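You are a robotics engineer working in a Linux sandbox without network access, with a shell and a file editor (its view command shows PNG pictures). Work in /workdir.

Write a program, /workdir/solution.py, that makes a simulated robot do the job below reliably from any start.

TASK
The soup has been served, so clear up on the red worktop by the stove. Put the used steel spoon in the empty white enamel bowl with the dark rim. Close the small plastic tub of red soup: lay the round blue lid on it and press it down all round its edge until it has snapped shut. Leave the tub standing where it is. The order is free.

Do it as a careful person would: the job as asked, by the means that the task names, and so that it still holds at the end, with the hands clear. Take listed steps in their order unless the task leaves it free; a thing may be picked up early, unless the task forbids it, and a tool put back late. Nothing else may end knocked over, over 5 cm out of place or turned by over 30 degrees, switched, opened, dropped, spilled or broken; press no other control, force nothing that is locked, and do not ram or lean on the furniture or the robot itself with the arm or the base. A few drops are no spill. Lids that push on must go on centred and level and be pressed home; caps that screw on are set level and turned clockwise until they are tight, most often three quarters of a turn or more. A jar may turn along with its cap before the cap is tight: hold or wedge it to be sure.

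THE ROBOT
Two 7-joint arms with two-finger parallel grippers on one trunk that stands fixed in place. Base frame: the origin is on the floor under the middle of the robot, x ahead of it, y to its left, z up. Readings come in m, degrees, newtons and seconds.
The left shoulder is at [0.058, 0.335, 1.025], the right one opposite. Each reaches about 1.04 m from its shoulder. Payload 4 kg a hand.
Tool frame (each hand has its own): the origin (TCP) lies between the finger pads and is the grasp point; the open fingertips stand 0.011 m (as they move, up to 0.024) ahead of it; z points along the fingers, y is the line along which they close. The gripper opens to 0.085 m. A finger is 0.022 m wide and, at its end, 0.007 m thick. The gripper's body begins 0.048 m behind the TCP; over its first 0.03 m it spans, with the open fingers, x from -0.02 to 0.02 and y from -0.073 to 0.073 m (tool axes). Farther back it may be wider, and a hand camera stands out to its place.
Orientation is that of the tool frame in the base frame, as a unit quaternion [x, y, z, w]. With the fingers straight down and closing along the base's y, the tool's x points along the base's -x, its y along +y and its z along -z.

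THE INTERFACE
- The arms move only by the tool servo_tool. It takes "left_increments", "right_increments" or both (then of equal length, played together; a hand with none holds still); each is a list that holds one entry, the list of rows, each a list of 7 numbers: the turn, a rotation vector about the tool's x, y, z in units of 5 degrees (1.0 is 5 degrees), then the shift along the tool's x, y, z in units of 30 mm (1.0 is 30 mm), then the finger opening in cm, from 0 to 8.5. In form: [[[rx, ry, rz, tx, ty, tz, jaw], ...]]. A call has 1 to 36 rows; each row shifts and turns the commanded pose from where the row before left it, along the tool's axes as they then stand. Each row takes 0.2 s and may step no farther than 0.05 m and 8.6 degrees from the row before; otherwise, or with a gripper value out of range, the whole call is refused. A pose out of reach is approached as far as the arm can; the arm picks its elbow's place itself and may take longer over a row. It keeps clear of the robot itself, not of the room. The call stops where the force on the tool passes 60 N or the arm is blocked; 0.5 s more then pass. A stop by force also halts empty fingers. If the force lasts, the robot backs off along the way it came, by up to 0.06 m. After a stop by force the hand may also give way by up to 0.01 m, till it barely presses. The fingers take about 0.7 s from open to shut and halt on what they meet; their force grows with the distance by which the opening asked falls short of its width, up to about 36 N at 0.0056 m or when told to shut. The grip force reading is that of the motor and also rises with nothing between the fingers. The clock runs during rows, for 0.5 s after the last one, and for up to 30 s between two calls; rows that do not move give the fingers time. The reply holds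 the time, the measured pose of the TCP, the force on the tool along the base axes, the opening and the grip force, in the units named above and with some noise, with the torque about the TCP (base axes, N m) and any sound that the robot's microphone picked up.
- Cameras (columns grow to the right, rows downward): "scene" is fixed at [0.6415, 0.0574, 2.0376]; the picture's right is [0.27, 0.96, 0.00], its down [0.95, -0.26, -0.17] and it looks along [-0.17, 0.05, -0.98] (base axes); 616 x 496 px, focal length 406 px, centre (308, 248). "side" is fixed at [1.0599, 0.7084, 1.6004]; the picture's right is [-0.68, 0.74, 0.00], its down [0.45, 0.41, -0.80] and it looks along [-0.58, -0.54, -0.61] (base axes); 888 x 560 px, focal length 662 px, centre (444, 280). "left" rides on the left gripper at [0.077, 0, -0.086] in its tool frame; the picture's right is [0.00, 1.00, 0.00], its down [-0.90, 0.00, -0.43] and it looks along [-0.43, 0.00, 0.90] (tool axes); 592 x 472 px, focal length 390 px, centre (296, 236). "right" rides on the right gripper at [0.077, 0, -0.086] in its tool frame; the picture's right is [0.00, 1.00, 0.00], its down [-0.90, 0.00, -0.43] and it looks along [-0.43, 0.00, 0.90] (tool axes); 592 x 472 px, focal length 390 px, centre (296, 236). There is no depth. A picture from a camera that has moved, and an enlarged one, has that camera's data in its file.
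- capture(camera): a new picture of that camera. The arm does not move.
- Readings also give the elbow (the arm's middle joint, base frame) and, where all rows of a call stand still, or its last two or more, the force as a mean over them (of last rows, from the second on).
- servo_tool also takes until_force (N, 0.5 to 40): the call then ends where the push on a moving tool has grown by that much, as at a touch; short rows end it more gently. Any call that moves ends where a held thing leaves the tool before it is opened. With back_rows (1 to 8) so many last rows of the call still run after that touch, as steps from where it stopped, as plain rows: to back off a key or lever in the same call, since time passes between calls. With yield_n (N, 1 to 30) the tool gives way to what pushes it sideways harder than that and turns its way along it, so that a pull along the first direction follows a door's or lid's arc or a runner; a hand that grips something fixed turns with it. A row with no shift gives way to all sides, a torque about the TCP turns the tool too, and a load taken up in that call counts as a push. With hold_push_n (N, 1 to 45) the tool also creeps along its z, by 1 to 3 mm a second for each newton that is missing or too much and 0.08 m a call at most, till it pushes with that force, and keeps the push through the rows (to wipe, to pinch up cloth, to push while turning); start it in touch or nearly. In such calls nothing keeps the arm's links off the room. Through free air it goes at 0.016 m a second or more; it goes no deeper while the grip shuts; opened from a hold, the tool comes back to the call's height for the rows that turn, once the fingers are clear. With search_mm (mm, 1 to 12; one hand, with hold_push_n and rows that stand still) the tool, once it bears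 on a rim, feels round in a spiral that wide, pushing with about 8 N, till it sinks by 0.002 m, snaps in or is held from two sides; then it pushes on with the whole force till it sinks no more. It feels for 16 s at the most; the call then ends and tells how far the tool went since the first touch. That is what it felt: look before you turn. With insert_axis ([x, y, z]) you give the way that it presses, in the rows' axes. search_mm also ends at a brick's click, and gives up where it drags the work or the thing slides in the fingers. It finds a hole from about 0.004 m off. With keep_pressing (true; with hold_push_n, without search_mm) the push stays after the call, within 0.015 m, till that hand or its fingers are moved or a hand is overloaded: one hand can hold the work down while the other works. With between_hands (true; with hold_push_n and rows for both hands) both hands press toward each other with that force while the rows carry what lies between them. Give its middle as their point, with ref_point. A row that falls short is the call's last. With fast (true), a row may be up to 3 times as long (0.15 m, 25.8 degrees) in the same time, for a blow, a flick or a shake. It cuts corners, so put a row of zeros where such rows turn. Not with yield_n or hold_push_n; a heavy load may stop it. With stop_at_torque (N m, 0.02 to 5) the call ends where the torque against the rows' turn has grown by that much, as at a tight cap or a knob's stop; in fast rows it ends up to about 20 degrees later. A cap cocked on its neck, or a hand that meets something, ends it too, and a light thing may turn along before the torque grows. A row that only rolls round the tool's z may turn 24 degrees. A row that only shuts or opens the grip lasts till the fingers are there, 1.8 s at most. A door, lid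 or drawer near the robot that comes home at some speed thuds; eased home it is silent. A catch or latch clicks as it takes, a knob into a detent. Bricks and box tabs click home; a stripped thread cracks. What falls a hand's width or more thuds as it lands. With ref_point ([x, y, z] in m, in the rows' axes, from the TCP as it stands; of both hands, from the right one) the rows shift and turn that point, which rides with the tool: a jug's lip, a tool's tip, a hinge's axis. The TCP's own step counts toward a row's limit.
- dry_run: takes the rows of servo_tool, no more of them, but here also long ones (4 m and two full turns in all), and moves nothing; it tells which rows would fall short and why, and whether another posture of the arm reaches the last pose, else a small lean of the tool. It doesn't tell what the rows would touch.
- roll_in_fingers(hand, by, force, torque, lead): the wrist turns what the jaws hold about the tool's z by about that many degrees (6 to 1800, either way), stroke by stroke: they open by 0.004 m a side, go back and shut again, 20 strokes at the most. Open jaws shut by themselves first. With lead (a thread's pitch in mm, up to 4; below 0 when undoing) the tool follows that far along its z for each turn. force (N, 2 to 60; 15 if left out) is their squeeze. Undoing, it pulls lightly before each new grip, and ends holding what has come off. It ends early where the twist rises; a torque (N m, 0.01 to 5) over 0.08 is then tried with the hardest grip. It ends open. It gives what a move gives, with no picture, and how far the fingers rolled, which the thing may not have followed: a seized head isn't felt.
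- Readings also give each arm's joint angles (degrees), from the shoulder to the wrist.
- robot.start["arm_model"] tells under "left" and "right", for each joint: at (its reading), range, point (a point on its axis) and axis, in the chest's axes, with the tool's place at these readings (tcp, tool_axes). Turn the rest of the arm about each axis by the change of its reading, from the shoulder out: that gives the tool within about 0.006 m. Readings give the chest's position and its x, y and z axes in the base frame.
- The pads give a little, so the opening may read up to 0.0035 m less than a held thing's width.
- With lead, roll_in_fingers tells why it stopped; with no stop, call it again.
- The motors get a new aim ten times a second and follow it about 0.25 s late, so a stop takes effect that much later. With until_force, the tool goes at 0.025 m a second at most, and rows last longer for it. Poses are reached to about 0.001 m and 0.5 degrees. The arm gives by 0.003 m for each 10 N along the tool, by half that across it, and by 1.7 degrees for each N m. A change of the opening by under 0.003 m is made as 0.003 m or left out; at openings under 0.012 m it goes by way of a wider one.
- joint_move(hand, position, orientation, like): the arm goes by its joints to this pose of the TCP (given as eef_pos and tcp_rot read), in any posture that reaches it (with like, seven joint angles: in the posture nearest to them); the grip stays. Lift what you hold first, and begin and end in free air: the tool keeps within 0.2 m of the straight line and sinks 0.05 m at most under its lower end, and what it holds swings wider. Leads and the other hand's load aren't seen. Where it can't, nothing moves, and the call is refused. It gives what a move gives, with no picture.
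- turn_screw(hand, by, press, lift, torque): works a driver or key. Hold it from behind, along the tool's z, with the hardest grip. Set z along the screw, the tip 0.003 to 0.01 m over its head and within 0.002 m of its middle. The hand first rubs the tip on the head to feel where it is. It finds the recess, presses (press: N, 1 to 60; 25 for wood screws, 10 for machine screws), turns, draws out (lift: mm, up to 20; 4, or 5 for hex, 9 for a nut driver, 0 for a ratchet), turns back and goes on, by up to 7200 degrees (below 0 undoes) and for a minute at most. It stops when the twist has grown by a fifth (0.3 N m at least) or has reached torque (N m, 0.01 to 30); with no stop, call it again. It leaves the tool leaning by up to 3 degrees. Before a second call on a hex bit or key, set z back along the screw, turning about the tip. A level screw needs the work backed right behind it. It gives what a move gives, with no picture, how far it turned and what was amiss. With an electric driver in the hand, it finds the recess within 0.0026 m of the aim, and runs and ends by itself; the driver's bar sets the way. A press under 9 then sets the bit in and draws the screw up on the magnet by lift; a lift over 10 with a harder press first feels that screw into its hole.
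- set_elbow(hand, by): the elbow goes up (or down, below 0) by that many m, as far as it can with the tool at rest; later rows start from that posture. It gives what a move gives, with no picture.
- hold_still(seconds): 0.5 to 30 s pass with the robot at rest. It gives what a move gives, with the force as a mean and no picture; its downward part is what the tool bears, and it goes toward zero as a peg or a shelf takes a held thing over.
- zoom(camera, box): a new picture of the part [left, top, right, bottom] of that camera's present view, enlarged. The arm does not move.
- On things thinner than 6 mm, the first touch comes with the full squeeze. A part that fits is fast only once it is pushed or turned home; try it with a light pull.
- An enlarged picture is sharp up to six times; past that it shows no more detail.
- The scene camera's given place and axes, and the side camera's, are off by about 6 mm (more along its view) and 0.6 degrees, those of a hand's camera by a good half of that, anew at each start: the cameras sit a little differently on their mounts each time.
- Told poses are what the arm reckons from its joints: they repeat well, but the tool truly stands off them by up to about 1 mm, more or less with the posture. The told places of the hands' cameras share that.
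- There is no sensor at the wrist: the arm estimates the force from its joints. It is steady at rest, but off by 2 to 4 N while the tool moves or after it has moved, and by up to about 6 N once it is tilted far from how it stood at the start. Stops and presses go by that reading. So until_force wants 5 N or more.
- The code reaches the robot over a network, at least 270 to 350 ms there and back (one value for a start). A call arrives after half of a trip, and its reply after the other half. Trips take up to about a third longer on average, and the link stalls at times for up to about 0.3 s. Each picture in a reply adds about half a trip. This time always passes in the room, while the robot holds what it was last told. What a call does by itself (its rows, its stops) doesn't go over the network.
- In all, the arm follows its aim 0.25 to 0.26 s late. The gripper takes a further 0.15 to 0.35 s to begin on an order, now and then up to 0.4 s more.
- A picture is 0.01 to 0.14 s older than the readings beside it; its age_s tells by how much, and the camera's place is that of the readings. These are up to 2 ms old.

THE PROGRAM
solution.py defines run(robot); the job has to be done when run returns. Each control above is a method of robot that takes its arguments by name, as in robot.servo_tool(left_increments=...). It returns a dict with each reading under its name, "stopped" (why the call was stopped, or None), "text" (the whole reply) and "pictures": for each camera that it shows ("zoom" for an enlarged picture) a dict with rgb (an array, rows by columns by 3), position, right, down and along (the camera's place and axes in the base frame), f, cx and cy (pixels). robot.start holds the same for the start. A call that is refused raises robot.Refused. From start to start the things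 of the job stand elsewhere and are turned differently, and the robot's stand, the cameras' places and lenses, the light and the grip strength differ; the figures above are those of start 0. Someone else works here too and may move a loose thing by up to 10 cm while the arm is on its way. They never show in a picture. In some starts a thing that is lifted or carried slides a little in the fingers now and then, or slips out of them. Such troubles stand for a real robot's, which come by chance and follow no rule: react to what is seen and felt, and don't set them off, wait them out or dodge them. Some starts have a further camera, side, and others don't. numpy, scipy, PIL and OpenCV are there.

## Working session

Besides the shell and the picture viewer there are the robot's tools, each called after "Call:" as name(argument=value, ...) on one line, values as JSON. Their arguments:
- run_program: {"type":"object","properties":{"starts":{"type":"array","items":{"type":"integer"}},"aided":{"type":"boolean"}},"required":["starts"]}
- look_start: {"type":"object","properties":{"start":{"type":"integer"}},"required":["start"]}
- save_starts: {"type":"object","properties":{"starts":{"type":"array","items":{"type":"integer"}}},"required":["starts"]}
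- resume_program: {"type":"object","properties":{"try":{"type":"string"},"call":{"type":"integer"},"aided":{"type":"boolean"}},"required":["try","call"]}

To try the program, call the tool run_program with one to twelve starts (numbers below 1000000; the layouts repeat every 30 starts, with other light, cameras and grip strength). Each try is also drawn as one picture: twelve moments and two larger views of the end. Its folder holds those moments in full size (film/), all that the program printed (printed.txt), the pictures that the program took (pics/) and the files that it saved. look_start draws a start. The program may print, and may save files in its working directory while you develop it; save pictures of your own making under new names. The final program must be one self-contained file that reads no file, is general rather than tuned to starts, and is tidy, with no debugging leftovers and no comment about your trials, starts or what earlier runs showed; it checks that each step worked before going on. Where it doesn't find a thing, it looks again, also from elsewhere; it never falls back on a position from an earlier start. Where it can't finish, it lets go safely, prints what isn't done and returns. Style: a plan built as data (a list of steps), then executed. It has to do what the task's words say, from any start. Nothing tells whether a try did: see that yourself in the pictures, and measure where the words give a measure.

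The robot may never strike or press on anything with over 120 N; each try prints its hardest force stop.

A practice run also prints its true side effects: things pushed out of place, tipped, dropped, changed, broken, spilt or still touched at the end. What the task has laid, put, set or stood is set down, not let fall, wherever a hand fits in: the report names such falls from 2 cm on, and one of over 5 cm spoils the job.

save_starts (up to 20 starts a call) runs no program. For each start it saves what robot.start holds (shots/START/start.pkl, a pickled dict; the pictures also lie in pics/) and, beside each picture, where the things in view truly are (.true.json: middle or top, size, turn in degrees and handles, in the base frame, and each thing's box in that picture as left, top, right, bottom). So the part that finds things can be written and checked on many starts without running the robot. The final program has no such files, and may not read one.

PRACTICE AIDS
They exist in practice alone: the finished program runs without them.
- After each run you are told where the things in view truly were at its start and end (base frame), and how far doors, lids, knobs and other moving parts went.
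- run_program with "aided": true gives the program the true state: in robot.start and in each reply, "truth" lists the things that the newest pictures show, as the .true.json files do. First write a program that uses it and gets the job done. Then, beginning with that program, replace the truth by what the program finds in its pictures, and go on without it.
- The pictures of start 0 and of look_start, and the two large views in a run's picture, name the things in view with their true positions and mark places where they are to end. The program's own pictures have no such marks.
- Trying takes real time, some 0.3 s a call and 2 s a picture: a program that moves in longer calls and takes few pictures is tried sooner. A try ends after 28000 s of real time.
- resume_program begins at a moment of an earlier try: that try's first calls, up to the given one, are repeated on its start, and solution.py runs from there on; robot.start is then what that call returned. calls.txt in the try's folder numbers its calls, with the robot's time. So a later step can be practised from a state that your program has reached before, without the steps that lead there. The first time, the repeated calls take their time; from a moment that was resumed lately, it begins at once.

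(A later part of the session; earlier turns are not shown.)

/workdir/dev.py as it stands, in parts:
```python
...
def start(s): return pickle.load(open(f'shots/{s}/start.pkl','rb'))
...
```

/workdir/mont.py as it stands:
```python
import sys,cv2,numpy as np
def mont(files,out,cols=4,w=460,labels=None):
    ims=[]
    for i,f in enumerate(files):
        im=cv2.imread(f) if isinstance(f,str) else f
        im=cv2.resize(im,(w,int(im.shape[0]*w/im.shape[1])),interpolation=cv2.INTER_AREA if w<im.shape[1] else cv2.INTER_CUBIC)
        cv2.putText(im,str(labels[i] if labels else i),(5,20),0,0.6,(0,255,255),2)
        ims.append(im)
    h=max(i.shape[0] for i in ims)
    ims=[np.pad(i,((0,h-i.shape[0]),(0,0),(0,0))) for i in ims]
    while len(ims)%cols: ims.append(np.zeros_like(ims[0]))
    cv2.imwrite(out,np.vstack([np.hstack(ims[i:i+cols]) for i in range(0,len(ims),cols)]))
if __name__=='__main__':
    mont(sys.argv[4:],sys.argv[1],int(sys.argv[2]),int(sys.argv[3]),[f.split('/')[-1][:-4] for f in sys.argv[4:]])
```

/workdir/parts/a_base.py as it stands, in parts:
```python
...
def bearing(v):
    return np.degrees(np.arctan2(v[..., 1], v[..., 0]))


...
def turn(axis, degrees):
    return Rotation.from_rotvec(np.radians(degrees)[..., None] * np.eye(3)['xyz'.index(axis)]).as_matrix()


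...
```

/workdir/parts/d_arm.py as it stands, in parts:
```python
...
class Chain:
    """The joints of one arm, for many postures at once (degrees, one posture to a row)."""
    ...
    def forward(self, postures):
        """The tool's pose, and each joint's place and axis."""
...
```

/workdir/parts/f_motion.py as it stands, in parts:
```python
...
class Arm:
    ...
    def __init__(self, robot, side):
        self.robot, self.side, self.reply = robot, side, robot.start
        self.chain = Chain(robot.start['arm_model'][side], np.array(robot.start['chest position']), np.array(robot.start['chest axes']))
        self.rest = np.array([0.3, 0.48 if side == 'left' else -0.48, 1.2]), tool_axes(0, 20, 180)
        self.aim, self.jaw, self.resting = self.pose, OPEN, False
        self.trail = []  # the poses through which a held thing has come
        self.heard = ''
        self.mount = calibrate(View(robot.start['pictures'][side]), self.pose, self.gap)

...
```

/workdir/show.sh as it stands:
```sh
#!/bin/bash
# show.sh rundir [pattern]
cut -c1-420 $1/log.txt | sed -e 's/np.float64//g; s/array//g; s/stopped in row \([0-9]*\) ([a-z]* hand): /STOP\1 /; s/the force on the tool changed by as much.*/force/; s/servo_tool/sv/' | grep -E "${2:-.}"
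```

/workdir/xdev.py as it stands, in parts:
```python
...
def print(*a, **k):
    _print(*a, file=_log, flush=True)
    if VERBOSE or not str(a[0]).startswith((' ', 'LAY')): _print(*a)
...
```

Call:
run_program(starts=[180,185,169,173,175,176,179,167,160,161,162,163])

```text
start 180: the program ran to its end; ended at 368 s after 161 calls; force stops 0; side effects: none; picture: runs/052_start180/film.png
truly, at the start (base frame, m): spoon middle [0.765, 0.171, 0.914], turned 73.0 degrees; enamel bowl middle [0.849, 0.031, 0.953], turned -49.0 degrees; soup tub middle [0.765, -0.14, 0.945], turned -85.0 degrees; soup tub lid middle [0.597, -0.039, 0.915], turned -135.0 degrees
truly, at the end (base frame, m): spoon middle [0.816, 0.032, 0.967], turned 0.0 degrees; enamel bowl middle [0.849, 0.031, 0.953], turned -49.0 degrees; soup tub middle [0.767, -0.138, 0.945], turned -85.0 degrees; soup tub lid middle [0.767, -0.138, 0.978], turned -136.0 degrees
truly, parts that move: front right burner knob turns from 0 (shut) to 170 (open) degrees: 0 at the start, 0 to 0 on the way, 0 at the end; stove-side top drawer slides from 0 (shut) to 410 (open) mm: 0 at the start, 0 to 0 on the way, 0 at the end; back right burner knob turns from 0 (shut) to 170 (open) degrees: 0 at the start, 0 to 0 on the way, 0 at the end; stove-side second drawer slides from 0 (shut) to 410 (open) mm: 0 at the start, 0 to 0 on the way, 0 at the end
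Now: put the spoon in the bowl.
Now: lay the lid on the tub.
Now: centre the lid.
Now: press the lid shut all round.
Done: put the spoon in the bowl.
Done: lay the lid on the tub.
Done: centre the lid.
Done: press the lid shut all round.

start 185: the program ran to its end; ended at 399 s after 176 calls; force stops 0; side effects: none; picture: runs/052_start185/film.png
truly, at the start (base frame, m): spoon middle [0.8, 0.146, 0.914], turned 150.0 degrees; enamel bowl middle [0.975, -0.035, 0.953], turned -135.0 degrees; soup tub middle [0.8, -0.243, 0.945], turned 25.0 degrees
truly, at the end (base frame, m): spoon middle [0.947, -0.024, 0.966], turned -19.0 degrees; enamel bowl middle [0.975, -0.035, 0.953], turned -135.0 degrees; soup tub middle [0.811, -0.234, 0.945], turned 25.0 degrees
truly, parts that move: front right burner knob turns from 0 (shut) to 170 (open) degrees: 0 at the start, 0 to 0 on the way, 0 at the end; stove-side top drawer slides from 0 (shut) to 410 (open) mm: 0 at the start, 0 to 0 on the way, 0 at the end; back right burner knob turns from 0 (shut) to 170 (open) degrees: 0 at the start, 0 to 0 on the way, 0 at the end; stove-side second drawer slides from 0 (shut) to 410 (open) mm: 0 at the start, 0 to 0 on the way, 0 at the end
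Now: put the spoon in the bowl.
That did not work: the spoon is no longer where it was.
Now: put the spoon in the bowl.
Now: lay the lid on the tub.
Now: centre the lid.
Now: press the lid shut all round.
Done: put the spoon in the bowl.
Done: lay the lid on the tub.
Done: centre the lid.
Done: press the lid shut all round.

start 169: the program ran to its end; ended at 380 s after 163 calls; force stops 0; side effects: none; picture: runs/052_start169/film.png
truly, at the start (base frame, m): spoon middle [0.776, 0.135, 0.914], turned 170.0 degrees; enamel bowl middle [0.95, -0.013, 0.953], turned -41.0 degrees; soup tub middle [0.83, -0.242, 0.945], turned 118.0 degrees
truly, at the end (base frame, m): spoon middle [0.916, -0.011, 0.967], turned 0.0 degrees; enamel bowl middle [0.95, -0.013, 0.953], turned -42.0 degrees; soup tub middle [0.84, -0.236, 0.945], turned 118.0 degrees
truly, parts that move: front right burner knob turns from 0 (shut) to 170 (open) degrees: 0 at the start, 0 to 0 on the way, 0 at the end; stove-side top drawer slides from 0 (shut) to 410 (open) mm: 0 at the start, 0 to 0 on the way, 0 at the end; back right burner knob turns from 0 (shut) to 170 (open) degrees: 0 at the start, 0 to 0 on the way, 0 at the end; stove-side second drawer slides from 0 (shut) to 410 (open) mm: 0 at the start, 0 to 0 on the way, 0 at the end; end wall cabinet door turns from 0 (shut) to 95 (open) degrees: 0 at the start, 0 to 0 on the way, 0 at the end
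Now: put the spoon in the bowl.
Now: lay the lid on the tub.
Now: centre the lid.
Now: press the lid shut all round.
Done: put the spoon in the bowl.
Done: lay the lid on the tub.
Done: centre the lid.
Done: press the lid shut all round.

start 173: the program ran to its end; ended at 389 s after 164 calls; force stops 0; side effects: none; picture: runs/052_start173/film.png
truly, at the start (base frame, m): spoon middle [0.759, 0.138, 0.914], turned -95.0 degrees; enamel bowl middle [0.967, -0.07, 0.953], turned 41.0 degrees; soup tub middle [0.779, -0.254, 0.945], turned -66.0 degrees; soup tub lid middle [0.658, -0.121, 0.915], turned -135.0 degrees
truly, at the end (base frame, m): spoon middle [0.936, -0.058, 0.967], turned -20.0 degrees; enamel bowl middle [0.967, -0.07, 0.953], turned 41.0 degrees; soup tub middle [0.789, -0.246, 0.945], turned -67.0 degrees
truly, parts that move: front right burner knob turns from 0 (shut) to 170 (open) degrees: 0 at the start, 0 to 0 on the way, 0 at the end; stove-side top drawer slides from 0 (shut) to 410 (open) mm: 0 at the start, 0 to 0 on the way, 0 at the end; back right burner knob turns from 0 (shut) to 170 (open) degrees: 0 at the start, 0 to 0 on the way, 0 at the end; stove-side second drawer slides from 0 (shut) to 410 (open) mm: 0 at the start, 0 to 0 on the way, 0 at the end; end wall cabinet door turns from 0 (shut) to 95 (open) degrees: 0 at the start, 0 to 0 on the way, 0 at the end
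Now: put the spoon in the bowl.
Now: lay the lid on the tub.
Now: centre the lid.
Now: press the lid shut all round.
Done: put the spoon in the bowl.
Done: lay the lid on the tub.
Done: centre the lid.
Done: press the lid shut all round.

start 175: the program ran to its end; ended at 453 s after 188 calls; force stops 0; side effects: none; picture: runs/052_start175/film.png
truly, at the start (base frame, m): spoon middle [0.846, 0.038, 0.914], turned 22.0 degrees; enamel bowl middle [0.942, -0.072, 0.953], turned -135.0 degrees; soup tub middle [0.813, -0.235, 0.945], turned -77.0 degrees; soup tub lid middle [0.67, -0.132, 0.915], turned -135.0 degrees
truly, at the end (base frame, m): spoon middle [0.915, -0.06, 0.965], turned -20.0 degrees; enamel bowl middle [0.942, -0.072, 0.953], turned -135.0 degrees; soup tub middle [0.822, -0.23, 0.945], turned -78.0 degrees
truly, parts that move: front right burner knob turns from 0 (shut) to 170 (open) degrees: 0 at the start, 0 to 0 on the way, 0 at the end; stove-side top drawer slides from 0 (shut) to 410 (open) mm: 0 at the start, 0 to 0 on the way, 0 at the end; back right burner knob turns from 0 (shut) to 170 (open) degrees: 0 at the start, 0 to 0 on the way, 0 at the end; stove-side second drawer slides from 0 (shut) to 410 (open) mm: 0 at the start, 0 to 0 on the way, 0 at the end; end wall cabinet door turns from 0 (shut) to 95 (open) degrees: 0 at the start, 0 to 0 on the way, 0 at the end
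Now: put the spoon in the bowl.
Now: lay the lid on the tub.
That did not work: the lid has slipped in the fingers.
Now: lay the lid on the tub.
That did not work: the lid has slipped in the fingers.
Now: lay the lid on the tub.
Now: centre the lid.
Now: press the lid shut all round.
Done: put the spoon in the bowl.
Done: lay the lid on the tub.
Done: centre the lid.
Done: press the lid shut all round.

start 176: the program ran to its end; ended at 400 s after 167 calls; force stops 0; side effects: none; picture: runs/052_start176/film.png
truly, at the start (base frame, m): spoon middle [0.725, 0.11, 0.914], turned -103.0 degrees; enamel bowl middle [0.882, -0.013, 0.953], turned -135.0 degrees; soup tub middle [0.805, -0.176, 0.945], turned 57.0 degrees; soup tub lid middle [0.61, -0.073, 0.915], turned -135.0 degrees
truly, at the end (base frame, m): spoon middle [0.855, -0.006, 0.965], turned 4.0 degrees; enamel bowl middle [0.884, -0.012, 0.953], turned -136.0 degrees; soup tub middle [0.806, -0.175, 0.945], turned 57.0 degrees
truly, parts that move: front right burner knob turns from 0 (shut) to 170 (open) degrees: 0 at the start, 0 to 0 on the way, 0 at the end; stove-side top drawer slides from 0 (shut) to 410 (open) mm: 0 at the start, 0 to 0 on the way, 0 at the end; back right burner knob turns from 0 (shut) to 170 (open) degrees: 0 at the start, 0 to 0 on the way, 0 at the end; stove-side second drawer slides from 0 (shut) to 410 (open) mm: 0 at the start, 0 to 0 on the way, 0 at the end; hood light switch turns from -12 (shut) to 12 (open) degrees: -12 at the start, -12 to -12 on the way, -12 at the end
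Now: put the spoon in the bowl.
Now: lay the lid on the tub.
That did not work: the lid has slipped in the fingers.
Now: lay the lid on the tub.
Now: centre the lid.
Now: press the lid shut all round.
Done: put the spoon in the bowl.
Done: lay the lid on the tub.
Done: centre the lid.
Done: press the lid shut all round.

start 179: the program ran to its end; ended at 354 s after 146 calls; force stops 0; side effects: none; picture: runs/052_start179/film.png
truly, at the start (base frame, m): spoon middle [0.792, 0.054, 0.914], turned -137.0 degrees; enamel bowl middle [0.972, -0.031, 0.953], turned -135.0 degrees; soup tub middle [0.844, -0.129, 0.945], turned -45.0 degrees; soup tub lid middle [0.699, -0.091, 0.915], turned -135.0 degrees
truly, at the end (base frame, m): spoon middle [0.941, -0.019, 0.967], turned -20.0 degrees; enamel bowl middle [0.972, -0.031, 0.953], turned -135.0 degrees; soup tub middle [0.85, -0.124, 0.945], turned -45.0 degrees
truly, parts that move: stove-side top drawer slides from 0 (shut) to 410 (open) mm: 0 at the start, 0 to 0 on the way, 0 at the end; back right burner knob turns from 0 (shut) to 170 (open) degrees: 0 at the start, 0 to 0 on the way, 0 at the end; stove-side second drawer slides from 0 (shut) to 410 (open) mm: 0 at the start, 0 to 0 on the way, 0 at the end
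Now: put the spoon in the bowl.
Now: lay the lid on the tub.
Now: centre the lid.
Now: press the lid shut all round.
Done: put the spoon in the bowl.
Done: lay the lid on the tub.
Done: centre the lid.
Done: press the lid shut all round.

start 167: the program ran to its end; ended at 314 s after 145 calls; force stops 0; side effects: none; picture: runs/052_start167/film.png
truly, at the start (base frame, m): spoon middle [0.603, 0.13, 0.914], turned 169.0 degrees; enamel bowl middle [0.757, -0.028, 0.953], turned -135.0 degrees; soup tub middle [0.601, -0.182, 0.945], turned 162.0 degrees; soup tub lid middle [0.484, -0.088, 0.915], turned -135.0 degrees; shaker cap middle [0.728, -0.339, 1.04], turned -135.0 degrees; sugar shaker middle [0.728, -0.339, 0.977], turned -135.0 degrees
truly, at the end (base frame, m): spoon middle [0.725, -0.029, 0.966], turned -1.0 degrees; enamel bowl middle [0.757, -0.028, 0.953], turned -135.0 degrees; soup tub middle [0.601, -0.181, 0.945], turned 163.0 degrees
truly, parts that move: front right burner knob turns from 0 (shut) to 170 (open) degrees: 0 at the start, 0 to 0 on the way, 0 at the end; back right burner knob turns from 0 (shut) to 170 (open) degrees: 0 at the start, 0 to 0 on the way, 0 at the end; stove-side top drawer slides from 0 (shut) to 410 (open) mm: 0 at the start, 0 to 0 on the way, 0 at the end; stove-side second drawer slides from 0 (shut) to 410 (open) mm: 0 at the start, 0 to 0 on the way, 0 at the end; oven temperature knob turns from 0 (shut) to 260 (open) degrees: 0 at the start, 0 to 0 on the way, 0 at the end
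Now: put the spoon in the bowl.
That did not work: the spoon is no longer where it was.
Now: put the spoon in the bowl.
Now: lay the lid on the tub.
Now: press the lid shut all round.
Done: put the spoon in the bowl.
Done: lay the lid on the tub.
Done: centre the lid.
Done: press the lid shut all round.

start 160: the program ran to its end; ended at 326 s after 144 calls; force stops 0; side effects: none; picture: runs/052_start160/film.png
truly, at the start (base frame, m): spoon middle [0.767, 0.076, 0.914], turned 22.0 degrees; enamel bowl middle [0.933, -0.037, 0.953], turned -115.0 degrees; soup tub middle [0.811, -0.201, 0.945], turned 16.0 degrees
truly, at the end (base frame, m): spoon middle [0.904, -0.036, 0.966], turned 1.0 degrees; enamel bowl middle [0.933, -0.037, 0.953], turned -115.0 degrees; soup tub middle [0.823, -0.196, 0.945], turned 15.0 degrees
truly, parts that move: stove-side top drawer slides from 0 (shut) to 410 (open) mm: 0 at the start, 0 to 0 on the way, 0 at the end; front right burner knob turns from 0 (shut) to 170 (open) degrees: 0 at the start, 0 to 0 on the way, 0 at the end; stove-side second drawer slides from 0 (shut) to 410 (open) mm: 0 at the start, 0 to 0 on the way, 0 at the end; back right burner knob turns from 0 (shut) to 170 (open) degrees: 0 at the start, 0 to 0 on the way, 0 at the end
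Now: put the spoon in the bowl.
Now: lay the lid on the tub.
Now: centre the lid.
Now: press the lid shut all round.
Done: put the spoon in the bowl.
Done: lay the lid on the tub.
Done: centre the lid.
Done: press the lid shut all round.

start 161: the program ran to its end; ended at 293 s after 129 calls; force stops 0; side effects: none; picture: runs/052_start161/film.png
truly, at the start (base frame, m): spoon middle [0.728, 0.135, 0.914], turned -141.0 degrees; enamel bowl middle [0.894, 0.019, 0.953], turned -146.0 degrees; soup tub middle [0.731, -0.157, 0.945], turned 131.0 degrees; soup tub lid middle [0.617, -0.008, 0.915], turned -135.0 degrees
truly, at the end (base frame, m): spoon middle [0.864, 0.02, 0.966], turned 0.0 degrees; enamel bowl middle [0.894, 0.019, 0.953], turned -146.0 degrees; soup tub middle [0.736, -0.153, 0.945], turned 130.0 degrees
truly, parts that move: front right burner knob turns from 0 (shut) to 170 (open) degrees: 0 at the start, 0 to 0 on the way, 0 at the end; stove-side top drawer slides from 0 (shut) to 410 (open) mm: 0 at the start, 0 to 0 on the way, 0 at the end; back right burner knob turns from 0 (shut) to 170 (open) degrees: 0 at the start, 0 to 0 on the way, 0 at the end; stove-side second drawer slides from 0 (shut) to 410 (open) mm: 0 at the start, 0 to 0 on the way, 0 at the end
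Now: put the spoon in the bowl.
Now: lay the lid on the tub.
Now: press the lid shut all round.
Done: put the spoon in the bowl.
Done: lay the lid on the tub.
Done: centre the lid.
Done: press the lid shut all round.

start 162: the program ran to its end; ended at 299 s after 142 calls; force stops 0; side effects: none; picture: runs/052_start162/film.png
truly, at the start (base frame, m): spoon middle [0.753, 0.048, 0.914], turned -51.0 degrees; enamel bowl middle [0.925, -0.055, 0.953], turned -135.0 degrees; soup tub middle [0.744, -0.212, 0.945], turned -141.0 degrees
truly, at the end (base frame, m): spoon middle [0.893, -0.054, 0.966], turned -1.0 degrees; enamel bowl middle [0.925, -0.055, 0.953], turned -135.0 degrees; soup tub middle [0.749, -0.21, 0.945], turned -141.0 degrees
truly, parts that move: front right burner knob turns from 0 (shut) to 170 (open) degrees: 0 at the start, 0 to 0 on the way, 0 at the end; stove-side top drawer slides from 0 (shut) to 410 (open) mm: 0 at the start, 0 to 0 on the way, 0 at the end; back right burner knob turns from 0 (shut) to 170 (open) degrees: 0 at the start, 0 to 0 on the way, 0 at the end; stove-side second drawer slides from 0 (shut) to 410 (open) mm: 0 at the start, 0 to 0 on the way, 0 at the end; end wall cabinet door turns from 0 (shut) to 95 (open) degrees: 0 at the start, 0 to 0 on the way, 0 at the end
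Now: put the spoon in the bowl.
That did not work: the spoon is no longer where it was.
Now: put the spoon in the bowl.
Now: lay the lid on the tub.
Now: press the lid shut all round.
Done: put the spoon in the bowl.
Done: lay the lid on the tub.
Done: centre the lid.
Done: press the lid shut all round.

start 163: the program ran to its end; ended at 285 s after 129 calls; force stops 0; side effects: none; picture: runs/052_start163/film.png
truly, at the start (base frame, m): spoon middle [0.758, 0.114, 0.914], turned 47.0 degrees; enamel bowl middle [0.878, -0.02, 0.953], turned -34.0 degrees; soup tub middle [0.697, -0.211, 0.945], turned -79.0 degrees; soup tub lid middle [0.56, -0.076, 0.915], turned -135.0 degrees
truly, at the end (base frame, m): spoon middle [0.848, -0.018, 0.966], turned 0.0 degrees; enamel bowl middle [0.878, -0.02, 0.953], turned -34.0 degrees; soup tub middle [0.701, -0.21, 0.945], turned -79.0 degrees
truly, parts that move: front right burner knob turns from 0 (shut) to 170 (open) degrees: 0 at the start, 0 to 0 on the way, 0 at the end; stove-side top drawer slides from 0 (shut) to 410 (open) mm: 0 at the start, 0 to 0 on the way, 0 at the end; back right burner knob turns from 0 (shut) to 170 (open) degrees: 0 at the start, 0 to 0 on the way, 0 at the end; stove-side second drawer slides from 0 (shut) to 410 (open) mm: 0 at the start, 0 to 0 on the way, 0 at the end
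Now: put the spoon in the bowl.
Now: lay the lid on the tub.
Now: press the lid shut all round.
Done: put the spoon in the bowl.
Done: lay the lid on the tub.
Done: centre the lid.
Done: press the lid shut all round.
```

```bash
cd /workdir; for d in runs/052_*; do echo "$d: $(grep -o 'heard: [a-z ,]*' $d/log.txt | sort | uniq -c | tr '\n' ';') $(grep -c REFUSED $d/log.txt) refused; $(grep -c 'fell short\|falls short' $d/log.txt) short"; done; cat xres.py | head -30; ls runs/052_start180/film
```

```text
runs/052_start160:       1 heard: snap stopped in row ; 0 refused; 0 short
runs/052_start161:       1 heard: snap stopped in row ; 0 refused; 0 short
runs/052_start162:       1 heard: snap stopped in row ; 0 refused; 0 short
runs/052_start163:       1 heard: snap stopped in row ; 0 refused; 0 short
runs/052_start167:       1 heard: snap stopped in row ; 0 refused; 0 short
runs/052_start169:       1 heard: snap stopped in row ; 0 refused; 0 short
runs/052_start173:       1 heard: snap stopped in row ; 0 refused; 0 short
runs/052_start175:       1 heard: snap stopped in row ; 0 refused; 0 short
runs/052_start176:       1 heard: snap stopped in row ; 0 refused; 0 short
runs/052_start179:       1 heard: snap stopped in row ; 0 refused; 0 short
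runs/052_start180:       1 heard: snap stopped in row ; 0 refused; 0 short
runs/052_start185:       1 heard: snap stopped in row ; 0 refused; 0 short

import pickle
def resumed(robot, s, side, jaw, **scene):
    robot = Spy(robot)
    now = robot.start; robot.start = pickle.load(open(f'/workdir/shots/{s}/start.pkl', 'rb'))
    job = Job(robot)
    if 'left_eef_pos' not in now: now = robot.hold_still(seconds=0.5)
    for arm in job.arms.values():
        arm.reply = now; arm.aim = arm.pose
    job.arm = job.arms[side]; job.arm.jaw = jaw
    job.scene = Scene(**scene)
    return job
VERBOSE = True
00_0s.png
01_18s.png
02_44s.png
03_66s.png
04_93s.png
05_110s.png
06_141s.png
07_171s.png
08_217s.png
09_257s.png
10_327s.png
11_368s.png
```

```bash
cd /workdir; python3 - <<'E'
from PIL import Image
import glob
fs=sorted(glob.glob('runs/052_*/film.png'))
W=Image.new('RGB',(4*400,3*320))
for i,f in enumerate(fs):
    im=Image.open(f).crop((170,660,570,980))
    W.paste(im,((i%4)*400,(i//4)*320))
W.save('tmp/ends.png')
E
```

```text
(no output)
```

View /workdir/tmp/ends.png

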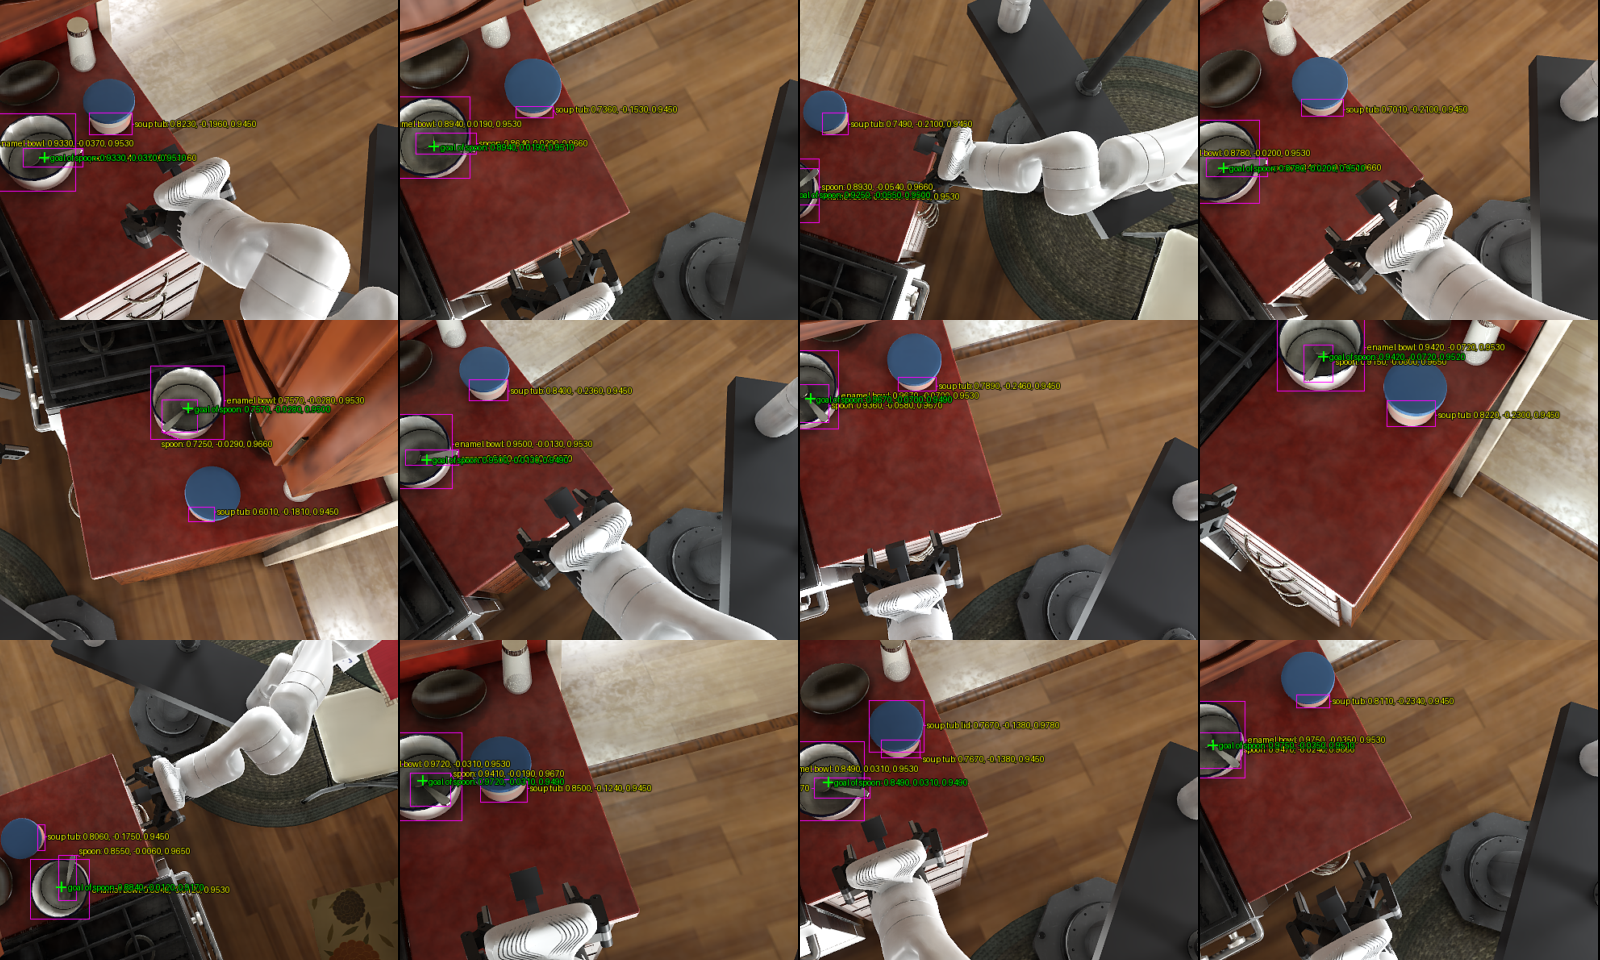

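```bash
cd /workdir; for s in 185 169 173 175 160 179 161; do echo == $s; ./show.sh runs/052_start$s 'Now|find_tub|find_lid|That' | cut -c1-150 | awk '/Now: lay/{f=1} f{print} !f{l1=l2;l2=$0} /Now: lay/{print l1; print l2}' ; done
```

```text
== 185
Now: lay the lid on the tub.
    find_lid -> ([ 0.7027 -0.0945  0.92  ], [0. 0. 1.])
    find_tub -> [ 0.7998 -0.2424  0.98  ]
    find_lid -> ([ 0.8024 -0.2505  0.9818], [-0.0339 -0.083   0.996 ])
    find_tub_under -> [ 0.8007 -0.2409  0.98  ]
Now: centre the lid.
    find_lid -> ([ 0.8054 -0.2409  0.9802], [-0.0112 -0.0111  0.9999])
    find_tub_under -> [ 0.803  -0.2365  0.98  ]
Now: press the lid shut all round.
    find_lid -> ([ 0.8127 -0.2374  0.9797], [-0.0119 -0.0126  0.9999])
    find_tub_under -> [ 0.8105 -0.2334  0.98  ]
== 169
Now: lay the lid on the tub.
    find_lid -> ([ 0.7047 -0.1001  0.92  ], [0. 0. 1.])
    find_tub -> [ 0.8285 -0.2433  0.98  ]
    find_lid -> ([ 0.8208 -0.2565  0.9834], [-0.0955 -0.0838  0.9919])
    find_tub_under -> [ 0.8294 -0.2421  0.98  ]
Now: centre the lid.
    find_lid -> ([ 0.8321 -0.2431  0.9826], [ 0.0021 -0.0048  1.    ])
    find_tub_under -> [ 0.8303 -0.2408  0.98  ]
Now: press the lid shut all round.
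    find_lid -> ([ 0.8399 -0.24    0.9813], [ 0.0039 -0.0052  1.    ])
    find_tub_under -> [ 0.8383 -0.2375  0.98  ]
== 173
Now: lay the lid on the tub.
    find_lid -> ([ 0.6566 -0.1194  0.92  ], [0. 0. 1.])
    find_tub -> [ 0.7765 -0.2507  0.98  ]
    find_lid -> ([ 0.7757 -0.2577  0.9806], [-0.0728 -0.0447  0.9963])
    find_tub_under -> [ 0.7763 -0.2503  0.98  ]
Now: centre the lid.
    find_lid -> ([ 0.7822 -0.2492  0.9809], [ 0.0039 -0.0144  0.9999])
    find_tub_under -> [ 0.7794 -0.2453  0.98  ]
Now: press the lid shut all round.
    find_lid -> ([ 0.7882 -0.2455  0.9819], [ 0.0049 -0.0188  0.9998])
    find_tub_under -> [ 0.7869 -0.2431  0.98  ]
== 175
Now: lay the lid on the tub.
    find_lid -> ([ 0.6681 -0.1294  0.92  ], [0. 0. 1.])
    find_tub -> [ 0.8099 -0.2315  0.98  ]
That did not work: the lid has slipped in the fingers.
    find_lid -> ([ 0.581  -0.1316  0.92  ], [0. 0. 1.])
    find_tub -> [ 0.8102 -0.2319  0.98  ]
Now: lay the lid on the tub.
    find_lid -> ([ 0.6681 -0.1294  0.92  ], [0. 0. 1.])
    find_tub -> [ 0.8099 -0.2315  0.98  ]
That did not work: the lid has slipped in the fingers.
    find_lid -> ([ 0.5814 -0.131   0.92  ], [0. 0. 1.])
    find_tub -> [ 0.8101 -0.232   0.98  ]
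Now: lay the lid on the tub.
    find_lid -> ([ 0.6681 -0.1294  0.92  ], [0. 0. 1.])
    find_tub -> [ 0.8099 -0.2315  0.98  ]
    find_lid -> ([ 0.8094 -0.234   0.9847], [-0.0605 -0.0214  0.9979])
    find_tub_under -> [ 0.8106 -0.2309  0.98  ]
Now: centre the lid.
    find_lid -> ([ 0.8146 -0.2314  0.983 ], [ 0.003  -0.0209  0.9998])
    find_tub_under -> [ 0.8132 -0.229   0.98  ]
Now: press the lid shut all round.
    find_lid -> ([ 0.8213 -0.2295  0.9817], [ 0.0028 -0.0203  0.9998])
    find_tub_under -> [ 0.82   -0.2268  0.98  ]
== 160
Now: lay the lid on the tub.
    find_lid -> ([ 0.6916 -0.0825  0.92  ], [0. 0. 1.])
    find_tub -> [ 0.8119 -0.2003  0.98  ]
    find_lid -> ([ 0.8098 -0.2026  0.9844], [-0.0846 -0.0111  0.9964])
    find_tub_under -> [ 0.8125 -0.1992  0.98  ]
Now: centre the lid.
    find_lid -> ([ 0.8175 -0.1991  0.984 ], [-0.0017 -0.015   0.9999])
    find_tub_under -> [ 0.8165 -0.1972  0.98  ]
Now: press the lid shut all round.
    find_lid -> ([ 0.824  -0.1955  0.9835], [ 0.0019 -0.017   0.9999])
    find_tub_under -> [ 0.8236 -0.1942  0.98  ]
== 179
Now: lay the lid on the tub.
    find_lid -> ([ 0.6971 -0.0888  0.92  ], [0. 0. 1.])
    find_tub -> [ 0.8406 -0.1264  0.98  ]
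    find_lid -> ([ 0.8434 -0.1303  0.9858], [ 0.0346 -0.0617  0.9975])
    find_tub_under -> [ 0.8407 -0.1263  0.98  ]
Now: centre the lid.
    find_lid -> ([ 0.8427 -0.1248  0.9841], [ 0.0125 -0.0191  0.9997])
    find_tub_under -> [ 0.8416 -0.1236  0.98  ]
Now: press the lid shut all round.
    find_lid -> ([ 0.848  -0.1231  0.9823], [ 0.0091 -0.0165  0.9998])
    find_tub_under -> [ 0.8468 -0.1213  0.98  ]
== 161
Now: lay the lid on the tub.
    find_lid -> ([ 0.6162 -0.0043  0.92  ], [0. 0. 1.])
    find_tub -> [ 0.73   -0.1505  0.98  ]
    find_lid -> ([ 0.7323 -0.1552  0.9792], [-0.0113 -0.0325  0.9994])
    find_tub_under -> [ 0.7301 -0.1501  0.98  ]
Now: press the lid shut all round.
    find_lid -> ([ 0.7366 -0.1523  0.9778], [-0.0144 -0.034   0.9993])
    find_tub_under -> [ 0.7342 -0.1466  0.98  ]
```

```bash
cd /workdir; ./show.sh runs/052_start169 | awk '/Now: press/{f=1} f' | cut -c1-170
```

```text
Now: press the lid shut all round.
  #126 joint_move l t=297 [0.2997, 0.4798, 1.2001] F [0.8, 0.8, 0.1] gap 0.0851 G 0.0 [-46 -15   2  94 -14  87  47]
  #127 sv r t=299 [0.2999, -0.4797, 1.2005] F [2.3, -4.4, 0.5] gap 0.0851 G 0.1 [ 14 -23  34  95   6  85  21]
  #128 joint_move r t=304 [0.6234, -0.0352, 1.1598] F [0.5, -4.8, 1.7] gap 0.0851 G 0.1 [ 34  13  -3  95  44  26 -53]
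  #129 sv r t=307 [0.8312, -0.2423, 1.0983] F [0.2, -4.8, 1.0] gap 0.0851 G 0.0 [-15  37 -33  75  26  19  -7]
  #130 capture right 
    fit_tilted_lid -> ([ 0.8305 -0.2384  0.9829], [-0.0052 -0.002   1.    ], 0.984)
    look_at_cover -> [ 0.8305 -0.2384  0.9829]
  #131 sv r t=310 [0.83, -0.2383, 1.0139] F [0.0, -3.8, 1.1] gap 0.0851 G 0.0 [-10  40 -23  83  28   5 -11]
  #132 sv r t=316 [0.8314, -0.2376, 0.9981] F [-0.2, -4.9, 2.7] gap 0.0851 G 0.4 [ -8  41 -18  86  27  -2 -12] heard: snap STOP27 force
  #133 sv r t=318 [0.8307, -0.2382, 1.0166] F [1.6, -4.6, 0.6] gap 0.0851 G 0.1 [-10  40 -21  85  27   0 -12]
  #134 sv r t=320 [0.8196, -0.2408, 1.0235] F [1.8, -4.4, 1.5] gap 0.0851 G 0.0 [-10  38 -21  87  27   0 -12]
  #135 sv r t=322 [0.8199, -0.2406, 1.024] F [1.0, -4.5, 1.1] gap 0.0 G 27.1 [-11  38 -22  87  27   0 -12]
  #136 sv r t=323 [0.8636, -0.2405, 1.0132] F [0.6, -6.6, 3.6] gap 0.0 G 27.3 [-11  44 -24  78  28   4 -10]
  #137 sv r t=326 [0.8654, -0.2405, 1.005] F [-0.5, -3.1, 2.8] gap 0.0 G 23.6 [-10  45 -22  79  28   2 -10] STOP10 force
  #138 sv r t=328 [0.8641, -0.2414, 1.0133] F [0.9, -4.6, 1.5] gap 0.0 G 27.6 [-11  44 -24  78  28   4  -9]
  #139 sv r t=329 [0.851, -0.2098, 1.0137] F [0.9, -3.4, 0.4] gap 0.0 G 27.6 [ -4  42 -17  80  26   2 -12]
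  #140 sv r t=332 [0.8523, -0.2092, 1.005] F [1.9, -4.9, 2.3] gap 0.0 G 23.4 [ -3  43 -16  81  25   0 -13] STOP9 force
  #141 sv r t=333 [0.8514, -0.2099, 1.0127] F [0.5, -5.3, 0.1] gap 0.0 G 27.2 [ -4  42 -17  80  26   2 -12]
  #142 sv r t=335 [0.8194, -0.1966, 1.0118] F [1.9, -6.5, 2.4] gap 0.0 G 27.4 [  0  38 -12  88  23  -2 -14]
  #143 sv r t=337 [0.8213, -0.1966, 1.0051] F [0.3, -4.6, 3.5] gap 0.0 G 23.7 [  1  39 -11  88  23  -4 -14] STOP9 force
  #144 sv r t=339 [0.8206, -0.1971, 1.0126] F [0.8, -3.5, 1.8] gap 0.0 G 27.6 [  0  38 -12  87  23  -2 -14]
  #145 sv r t=340 [0.7888, -0.2104, 1.0117] F [2.1, -3.1, 0.7] gap 0.0 G 27.2 [ -2  35 -12  94  23  -6 -14]
  #146 sv r t=343 [0.7905, -0.2096, 1.0049] F [1.7, -5.6, 1.5] gap 0.0 G 23.9 [  0  35 -10  95  22  -8 -13] STOP8 force
  #147 sv r t=344 [0.7885, -0.2099, 1.0131] F [1.2, -4.9, -0.4] gap 0.0 G 27.0 [ -2  34 -12  94  23  -5 -13]
  #148 sv r t=346 [0.7761, -0.2406, 1.0124] F [1.6, -6.7, 1.4] gap 0.0 G 27.7 [ -9  34 -17  97  26  -6 -12]
  #149 sv r t=348 [0.7771, -0.2409, 1.0049] F [-1.4, -4.1, 3.2] gap 0.0 G 23.8 [ -8  34 -15  98  25  -9 -12] STOP8 force
  #150 sv r t=349 [0.7762, -0.2411, 1.0139] F [1.5, -4.4, 1.3] gap 0.0 G 27.2 [ -9  34 -17  97  26  -6 -12]
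  #151 sv r t=351 [0.7895, -0.2717, 1.0136] F [-0.7, -3.3, 1.8] gap 0.0 G 27.7 [-17  36 -25  94  30  -4 -11]
  #152 sv r t=353 [0.79, -0.2716, 1.0048] F [-0.8, -4.8, 3.2] gap 0.0 G 24.4 [-16  37 -22  96  29  -7 -11] STOP9 force
  #153 sv r t=355 [0.7895, -0.2722, 1.0135] F [-2.4, -3.2, 0.4] gap 0.0 G 27.7 [-17  36 -24  94  30  -4 -11]
  #154 sv r t=357 [0.8202, -0.2839, 1.0143] F [0.2, -4.0, 1.4] gap 0.0 G 27.3 [-20  40 -29  88  31   0  -9]
  #155 sv r t=360 [0.821, -0.2843, 1.0051] F [-0.1, -3.3, 3.5] gap 0.0 G 23.7 [-18  41 -27  88  31  -2  -9] STOP9 force
  #156 sv r t=361 [0.8195, -0.2848, 1.0136] F [-0.2, -6.7, 0.0] gap 0.0 G 27.1 [-20  40 -28  88  31   0  -9]
  #157 sv r t=363 [0.8516, -0.2723, 1.0143] F [-0.1, -5.7, 1.4] gap 0.0 G 27.1 [-17  44 -28  80  31   4  -9]
  #158 sv r t=366 [0.8525, -0.2714, 1.0049] F [1.5, -2.9, 2.1] gap 0.0 G 23.7 [-16  44 -26  82  31   1  -9] STOP10 force
  #159 sv r t=367 [0.8507, -0.2724, 1.0126] F [2.1, -6.2, 1.9] gap 0.0 G 27.0 [-17  44 -28  81  31   4  -9]
  #160 sv r t=372 [0.6181, -0.0369, 1.152] F [-0.4, -3.8, 2.6] gap 0.0 G 28.1 [ 51  12  18 100  46  19 -57]
  #161 joint_move r t=377 [0.2996, -0.4807, 1.2] F [-0.8, -2.2, 0.8] gap 0.0 G 27.3 [ 67 -44  35  95  36 102 -22]
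  #162 joint_move l t=380 [0.6224, 0.1409, 1.2944] F [-0.2, -0.5, -0.8] gap 0.0851 G 0.2 [ -7  16 -19  58 -20  70  36]
  #163 capture left 
    fit_worktop -> (Worktop(corner=([ 0.4991, -0.0184,  0.91  ]), azimuth=(-44.98436039325546)), 0.981)
    fit_round -> ([ 0.9505 -0.0154  0.994 ], 0.822)
    find_bowl -> [ 0.9505 -0.0154  0.994 ]
    fit_spoon -> (Spoon(centre=([ 1.0301, -0.2194,  0.91  ]), azimuth=(211.01158108102777)), 0.339)
    find_handle -> [ 0.8452 -0.0111  1.0166]
    fit_round -> ([ 0.8627 -0.2936  0.92  ], 0.333)
    fit_round -> ([ 0.8474 -0.2427  0.92  ], 0.089)
    fit_round -> ([ 0.9917 -0.0789  0.92  ], 0.189)
    fit_round -> ([ 0.8786 -0.2961  0.92  ], 0.300)
    fit_tilted_lid -> ([ 0.8399 -0.24    0.9813], [ 0.0039 -0.0052  1.    ], 1.000)
    find_lid -> ([ 0.8399 -0.24    0.9813], [ 0.0039 -0.0052  1.    ])
    fit_round -> ([ 0.8383 -0.2375  0.98  ], 0.551)
    find_tub_under -> [ 0.8383 -0.2375  0.98  ]
Done: put the spoon in the bowl.
Done: lay the lid on the tub.
Done: centre the lid.
Done: press the lid shut all round.
```

```bash
cd /workdir; cat > t_drag.py <<'E'
import sys, re, glob
exec(''.join(open(f).read() for f in sorted(glob.glob('parts/[a-d]*.py'))))
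import dev
st = dev.start(0); ch = Chain(st['arm_model']['right'], np.array(st['chest position']), np.array(st['chest axes']))
num = lambda s: np.array([float(x) for x in re.findall(r'-?\d+\.?\d*(?:e-?\d+)?', s)])
out = []
for d in sys.argv[1:]:
    L = open(d + '/log.txt').read().splitlines()
    k = [i for i, l in enumerate(L) if l.startswith('Now: press')]
    if not k: continue
    k = k[-1]
    lids = [(i, num(l.split('->')[1].replace('array', ''))[:3]) for i, l in enumerate(L) if l.strip().startswith('find_lid ->') and 'None' not in l]
    a = [x for i, x in lids if i < k][-1]; b = lids[-1][1]
    l = [l for l in L[k:] if 'snap' in l][0]
    q = num(re.findall(r'\[([-\d ]+)\]', l)[-1])
    R = ch.forward(q[None])[0][1][0]; z = R[:, 2]
    az = bearing(z); tilt = np.degrees(np.arccos(-z[2]))
    s = (b - a) @ turn('z', az)
    out.append((round(tilt), d, round(az), 'q6', q[5], 'fwd %.1f side %.1f' % (1000 * s[0], 1000 * s[1])))
for o in sorted(out): print(*o)
E
python3 t_drag.py runs/052_* runs/050_* runs/049_*
```

```text
25 runs/049_start140 -29 q6 66.0 fwd 0.6 side 0.9
25 runs/050_start148 -14 q6 54.0 fwd 0.6 side 0.1
26 runs/049_start134 -16 q6 55.0 fwd 0.2 side 0.4
35 runs/050_start147 -15 q6 36.0 fwd 0.9 side 1.8
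35 runs/052_start167 -15 q6 41.0 fwd -0.5 side 0.3
36 runs/049_start133 15 q6 27.0 fwd 4.6 side 0.2
36 runs/049_start137 -14 q6 41.0 fwd -0.5 side 0.3
36 runs/049_start138 15 q6 25.0 fwd 3.2 side -0.2
36 runs/049_start141 0 q6 39.0 fwd 4.6 side 1.0
36 runs/050_start153 -16 q6 45.0 fwd 0.9 side 0.4
36 runs/050_start154 16 q6 25.0 fwd 1.5 side 1.0
36 runs/050_start159 0 q6 34.0 fwd 1.9 side 0.4
36 runs/052_start163 16 q6 27.0 fwd 3.5 side -0.2
36 runs/052_start176 -30 q6 64.0 fwd 0.3 side 0.1
36 runs/052_start180 -1 q6 40.0 fwd 1.2 side 1.3
37 runs/050_start150 0 q6 39.0 fwd 0.8 side 0.8
45 runs/049_start136 -16 q6 34.0 fwd 0.3 side 1.0
46 runs/050_start149 -1 q6 28.0 fwd 4.5 side 0.1
46 runs/050_start152 14 q6 14.0 fwd 2.1 side -0.8
46 runs/052_start160 15 q6 18.0 fwd 7.2 side 1.7
47 runs/049_start142 15 q6 11.0 fwd 6.5 side -1.5
47 runs/049_start143 14 q6 13.0 fwd 4.9 side 0.8
47 runs/049_start144 14 q6 9.0 fwd 6.6 side 1.4
47 runs/050_start146 -1 q6 21.0 fwd 4.0 side 1.6
47 runs/050_start157 15 q6 9.0 fwd 9.6 side 0.3
47 runs/052_start162 14 q6 9.0 fwd 5.6 side 1.3
47 runs/052_start179 0 q6 28.0 fwd 5.3 side 1.7
47 runs/052_start185 16 q6 15.0 fwd 8.0 side 1.4
48 runs/052_start161 16 q6 9.0 fwd 4.9 side 1.6
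57 runs/050_start151 15 q6 -10.0 fwd 5.0 side 1.9
57 runs/052_start169 15 q6 -2.0 fwd 8.3 side 1.0
57 runs/052_start173 14 q6 -8.0 fwd 6.7 side 2.1
57 runs/052_start175 14 q6 -4.0 fwd 7.0 side 0.2
58 runs/049_start135 15 q6 -6.0 fwd 9.1 side 2.1
58 runs/049_start139 15 q6 -3.0 fwd 8.1 side 4.1
58 runs/050_start145 16 q6 -5.0 fwd 10.1 side 0.8
```

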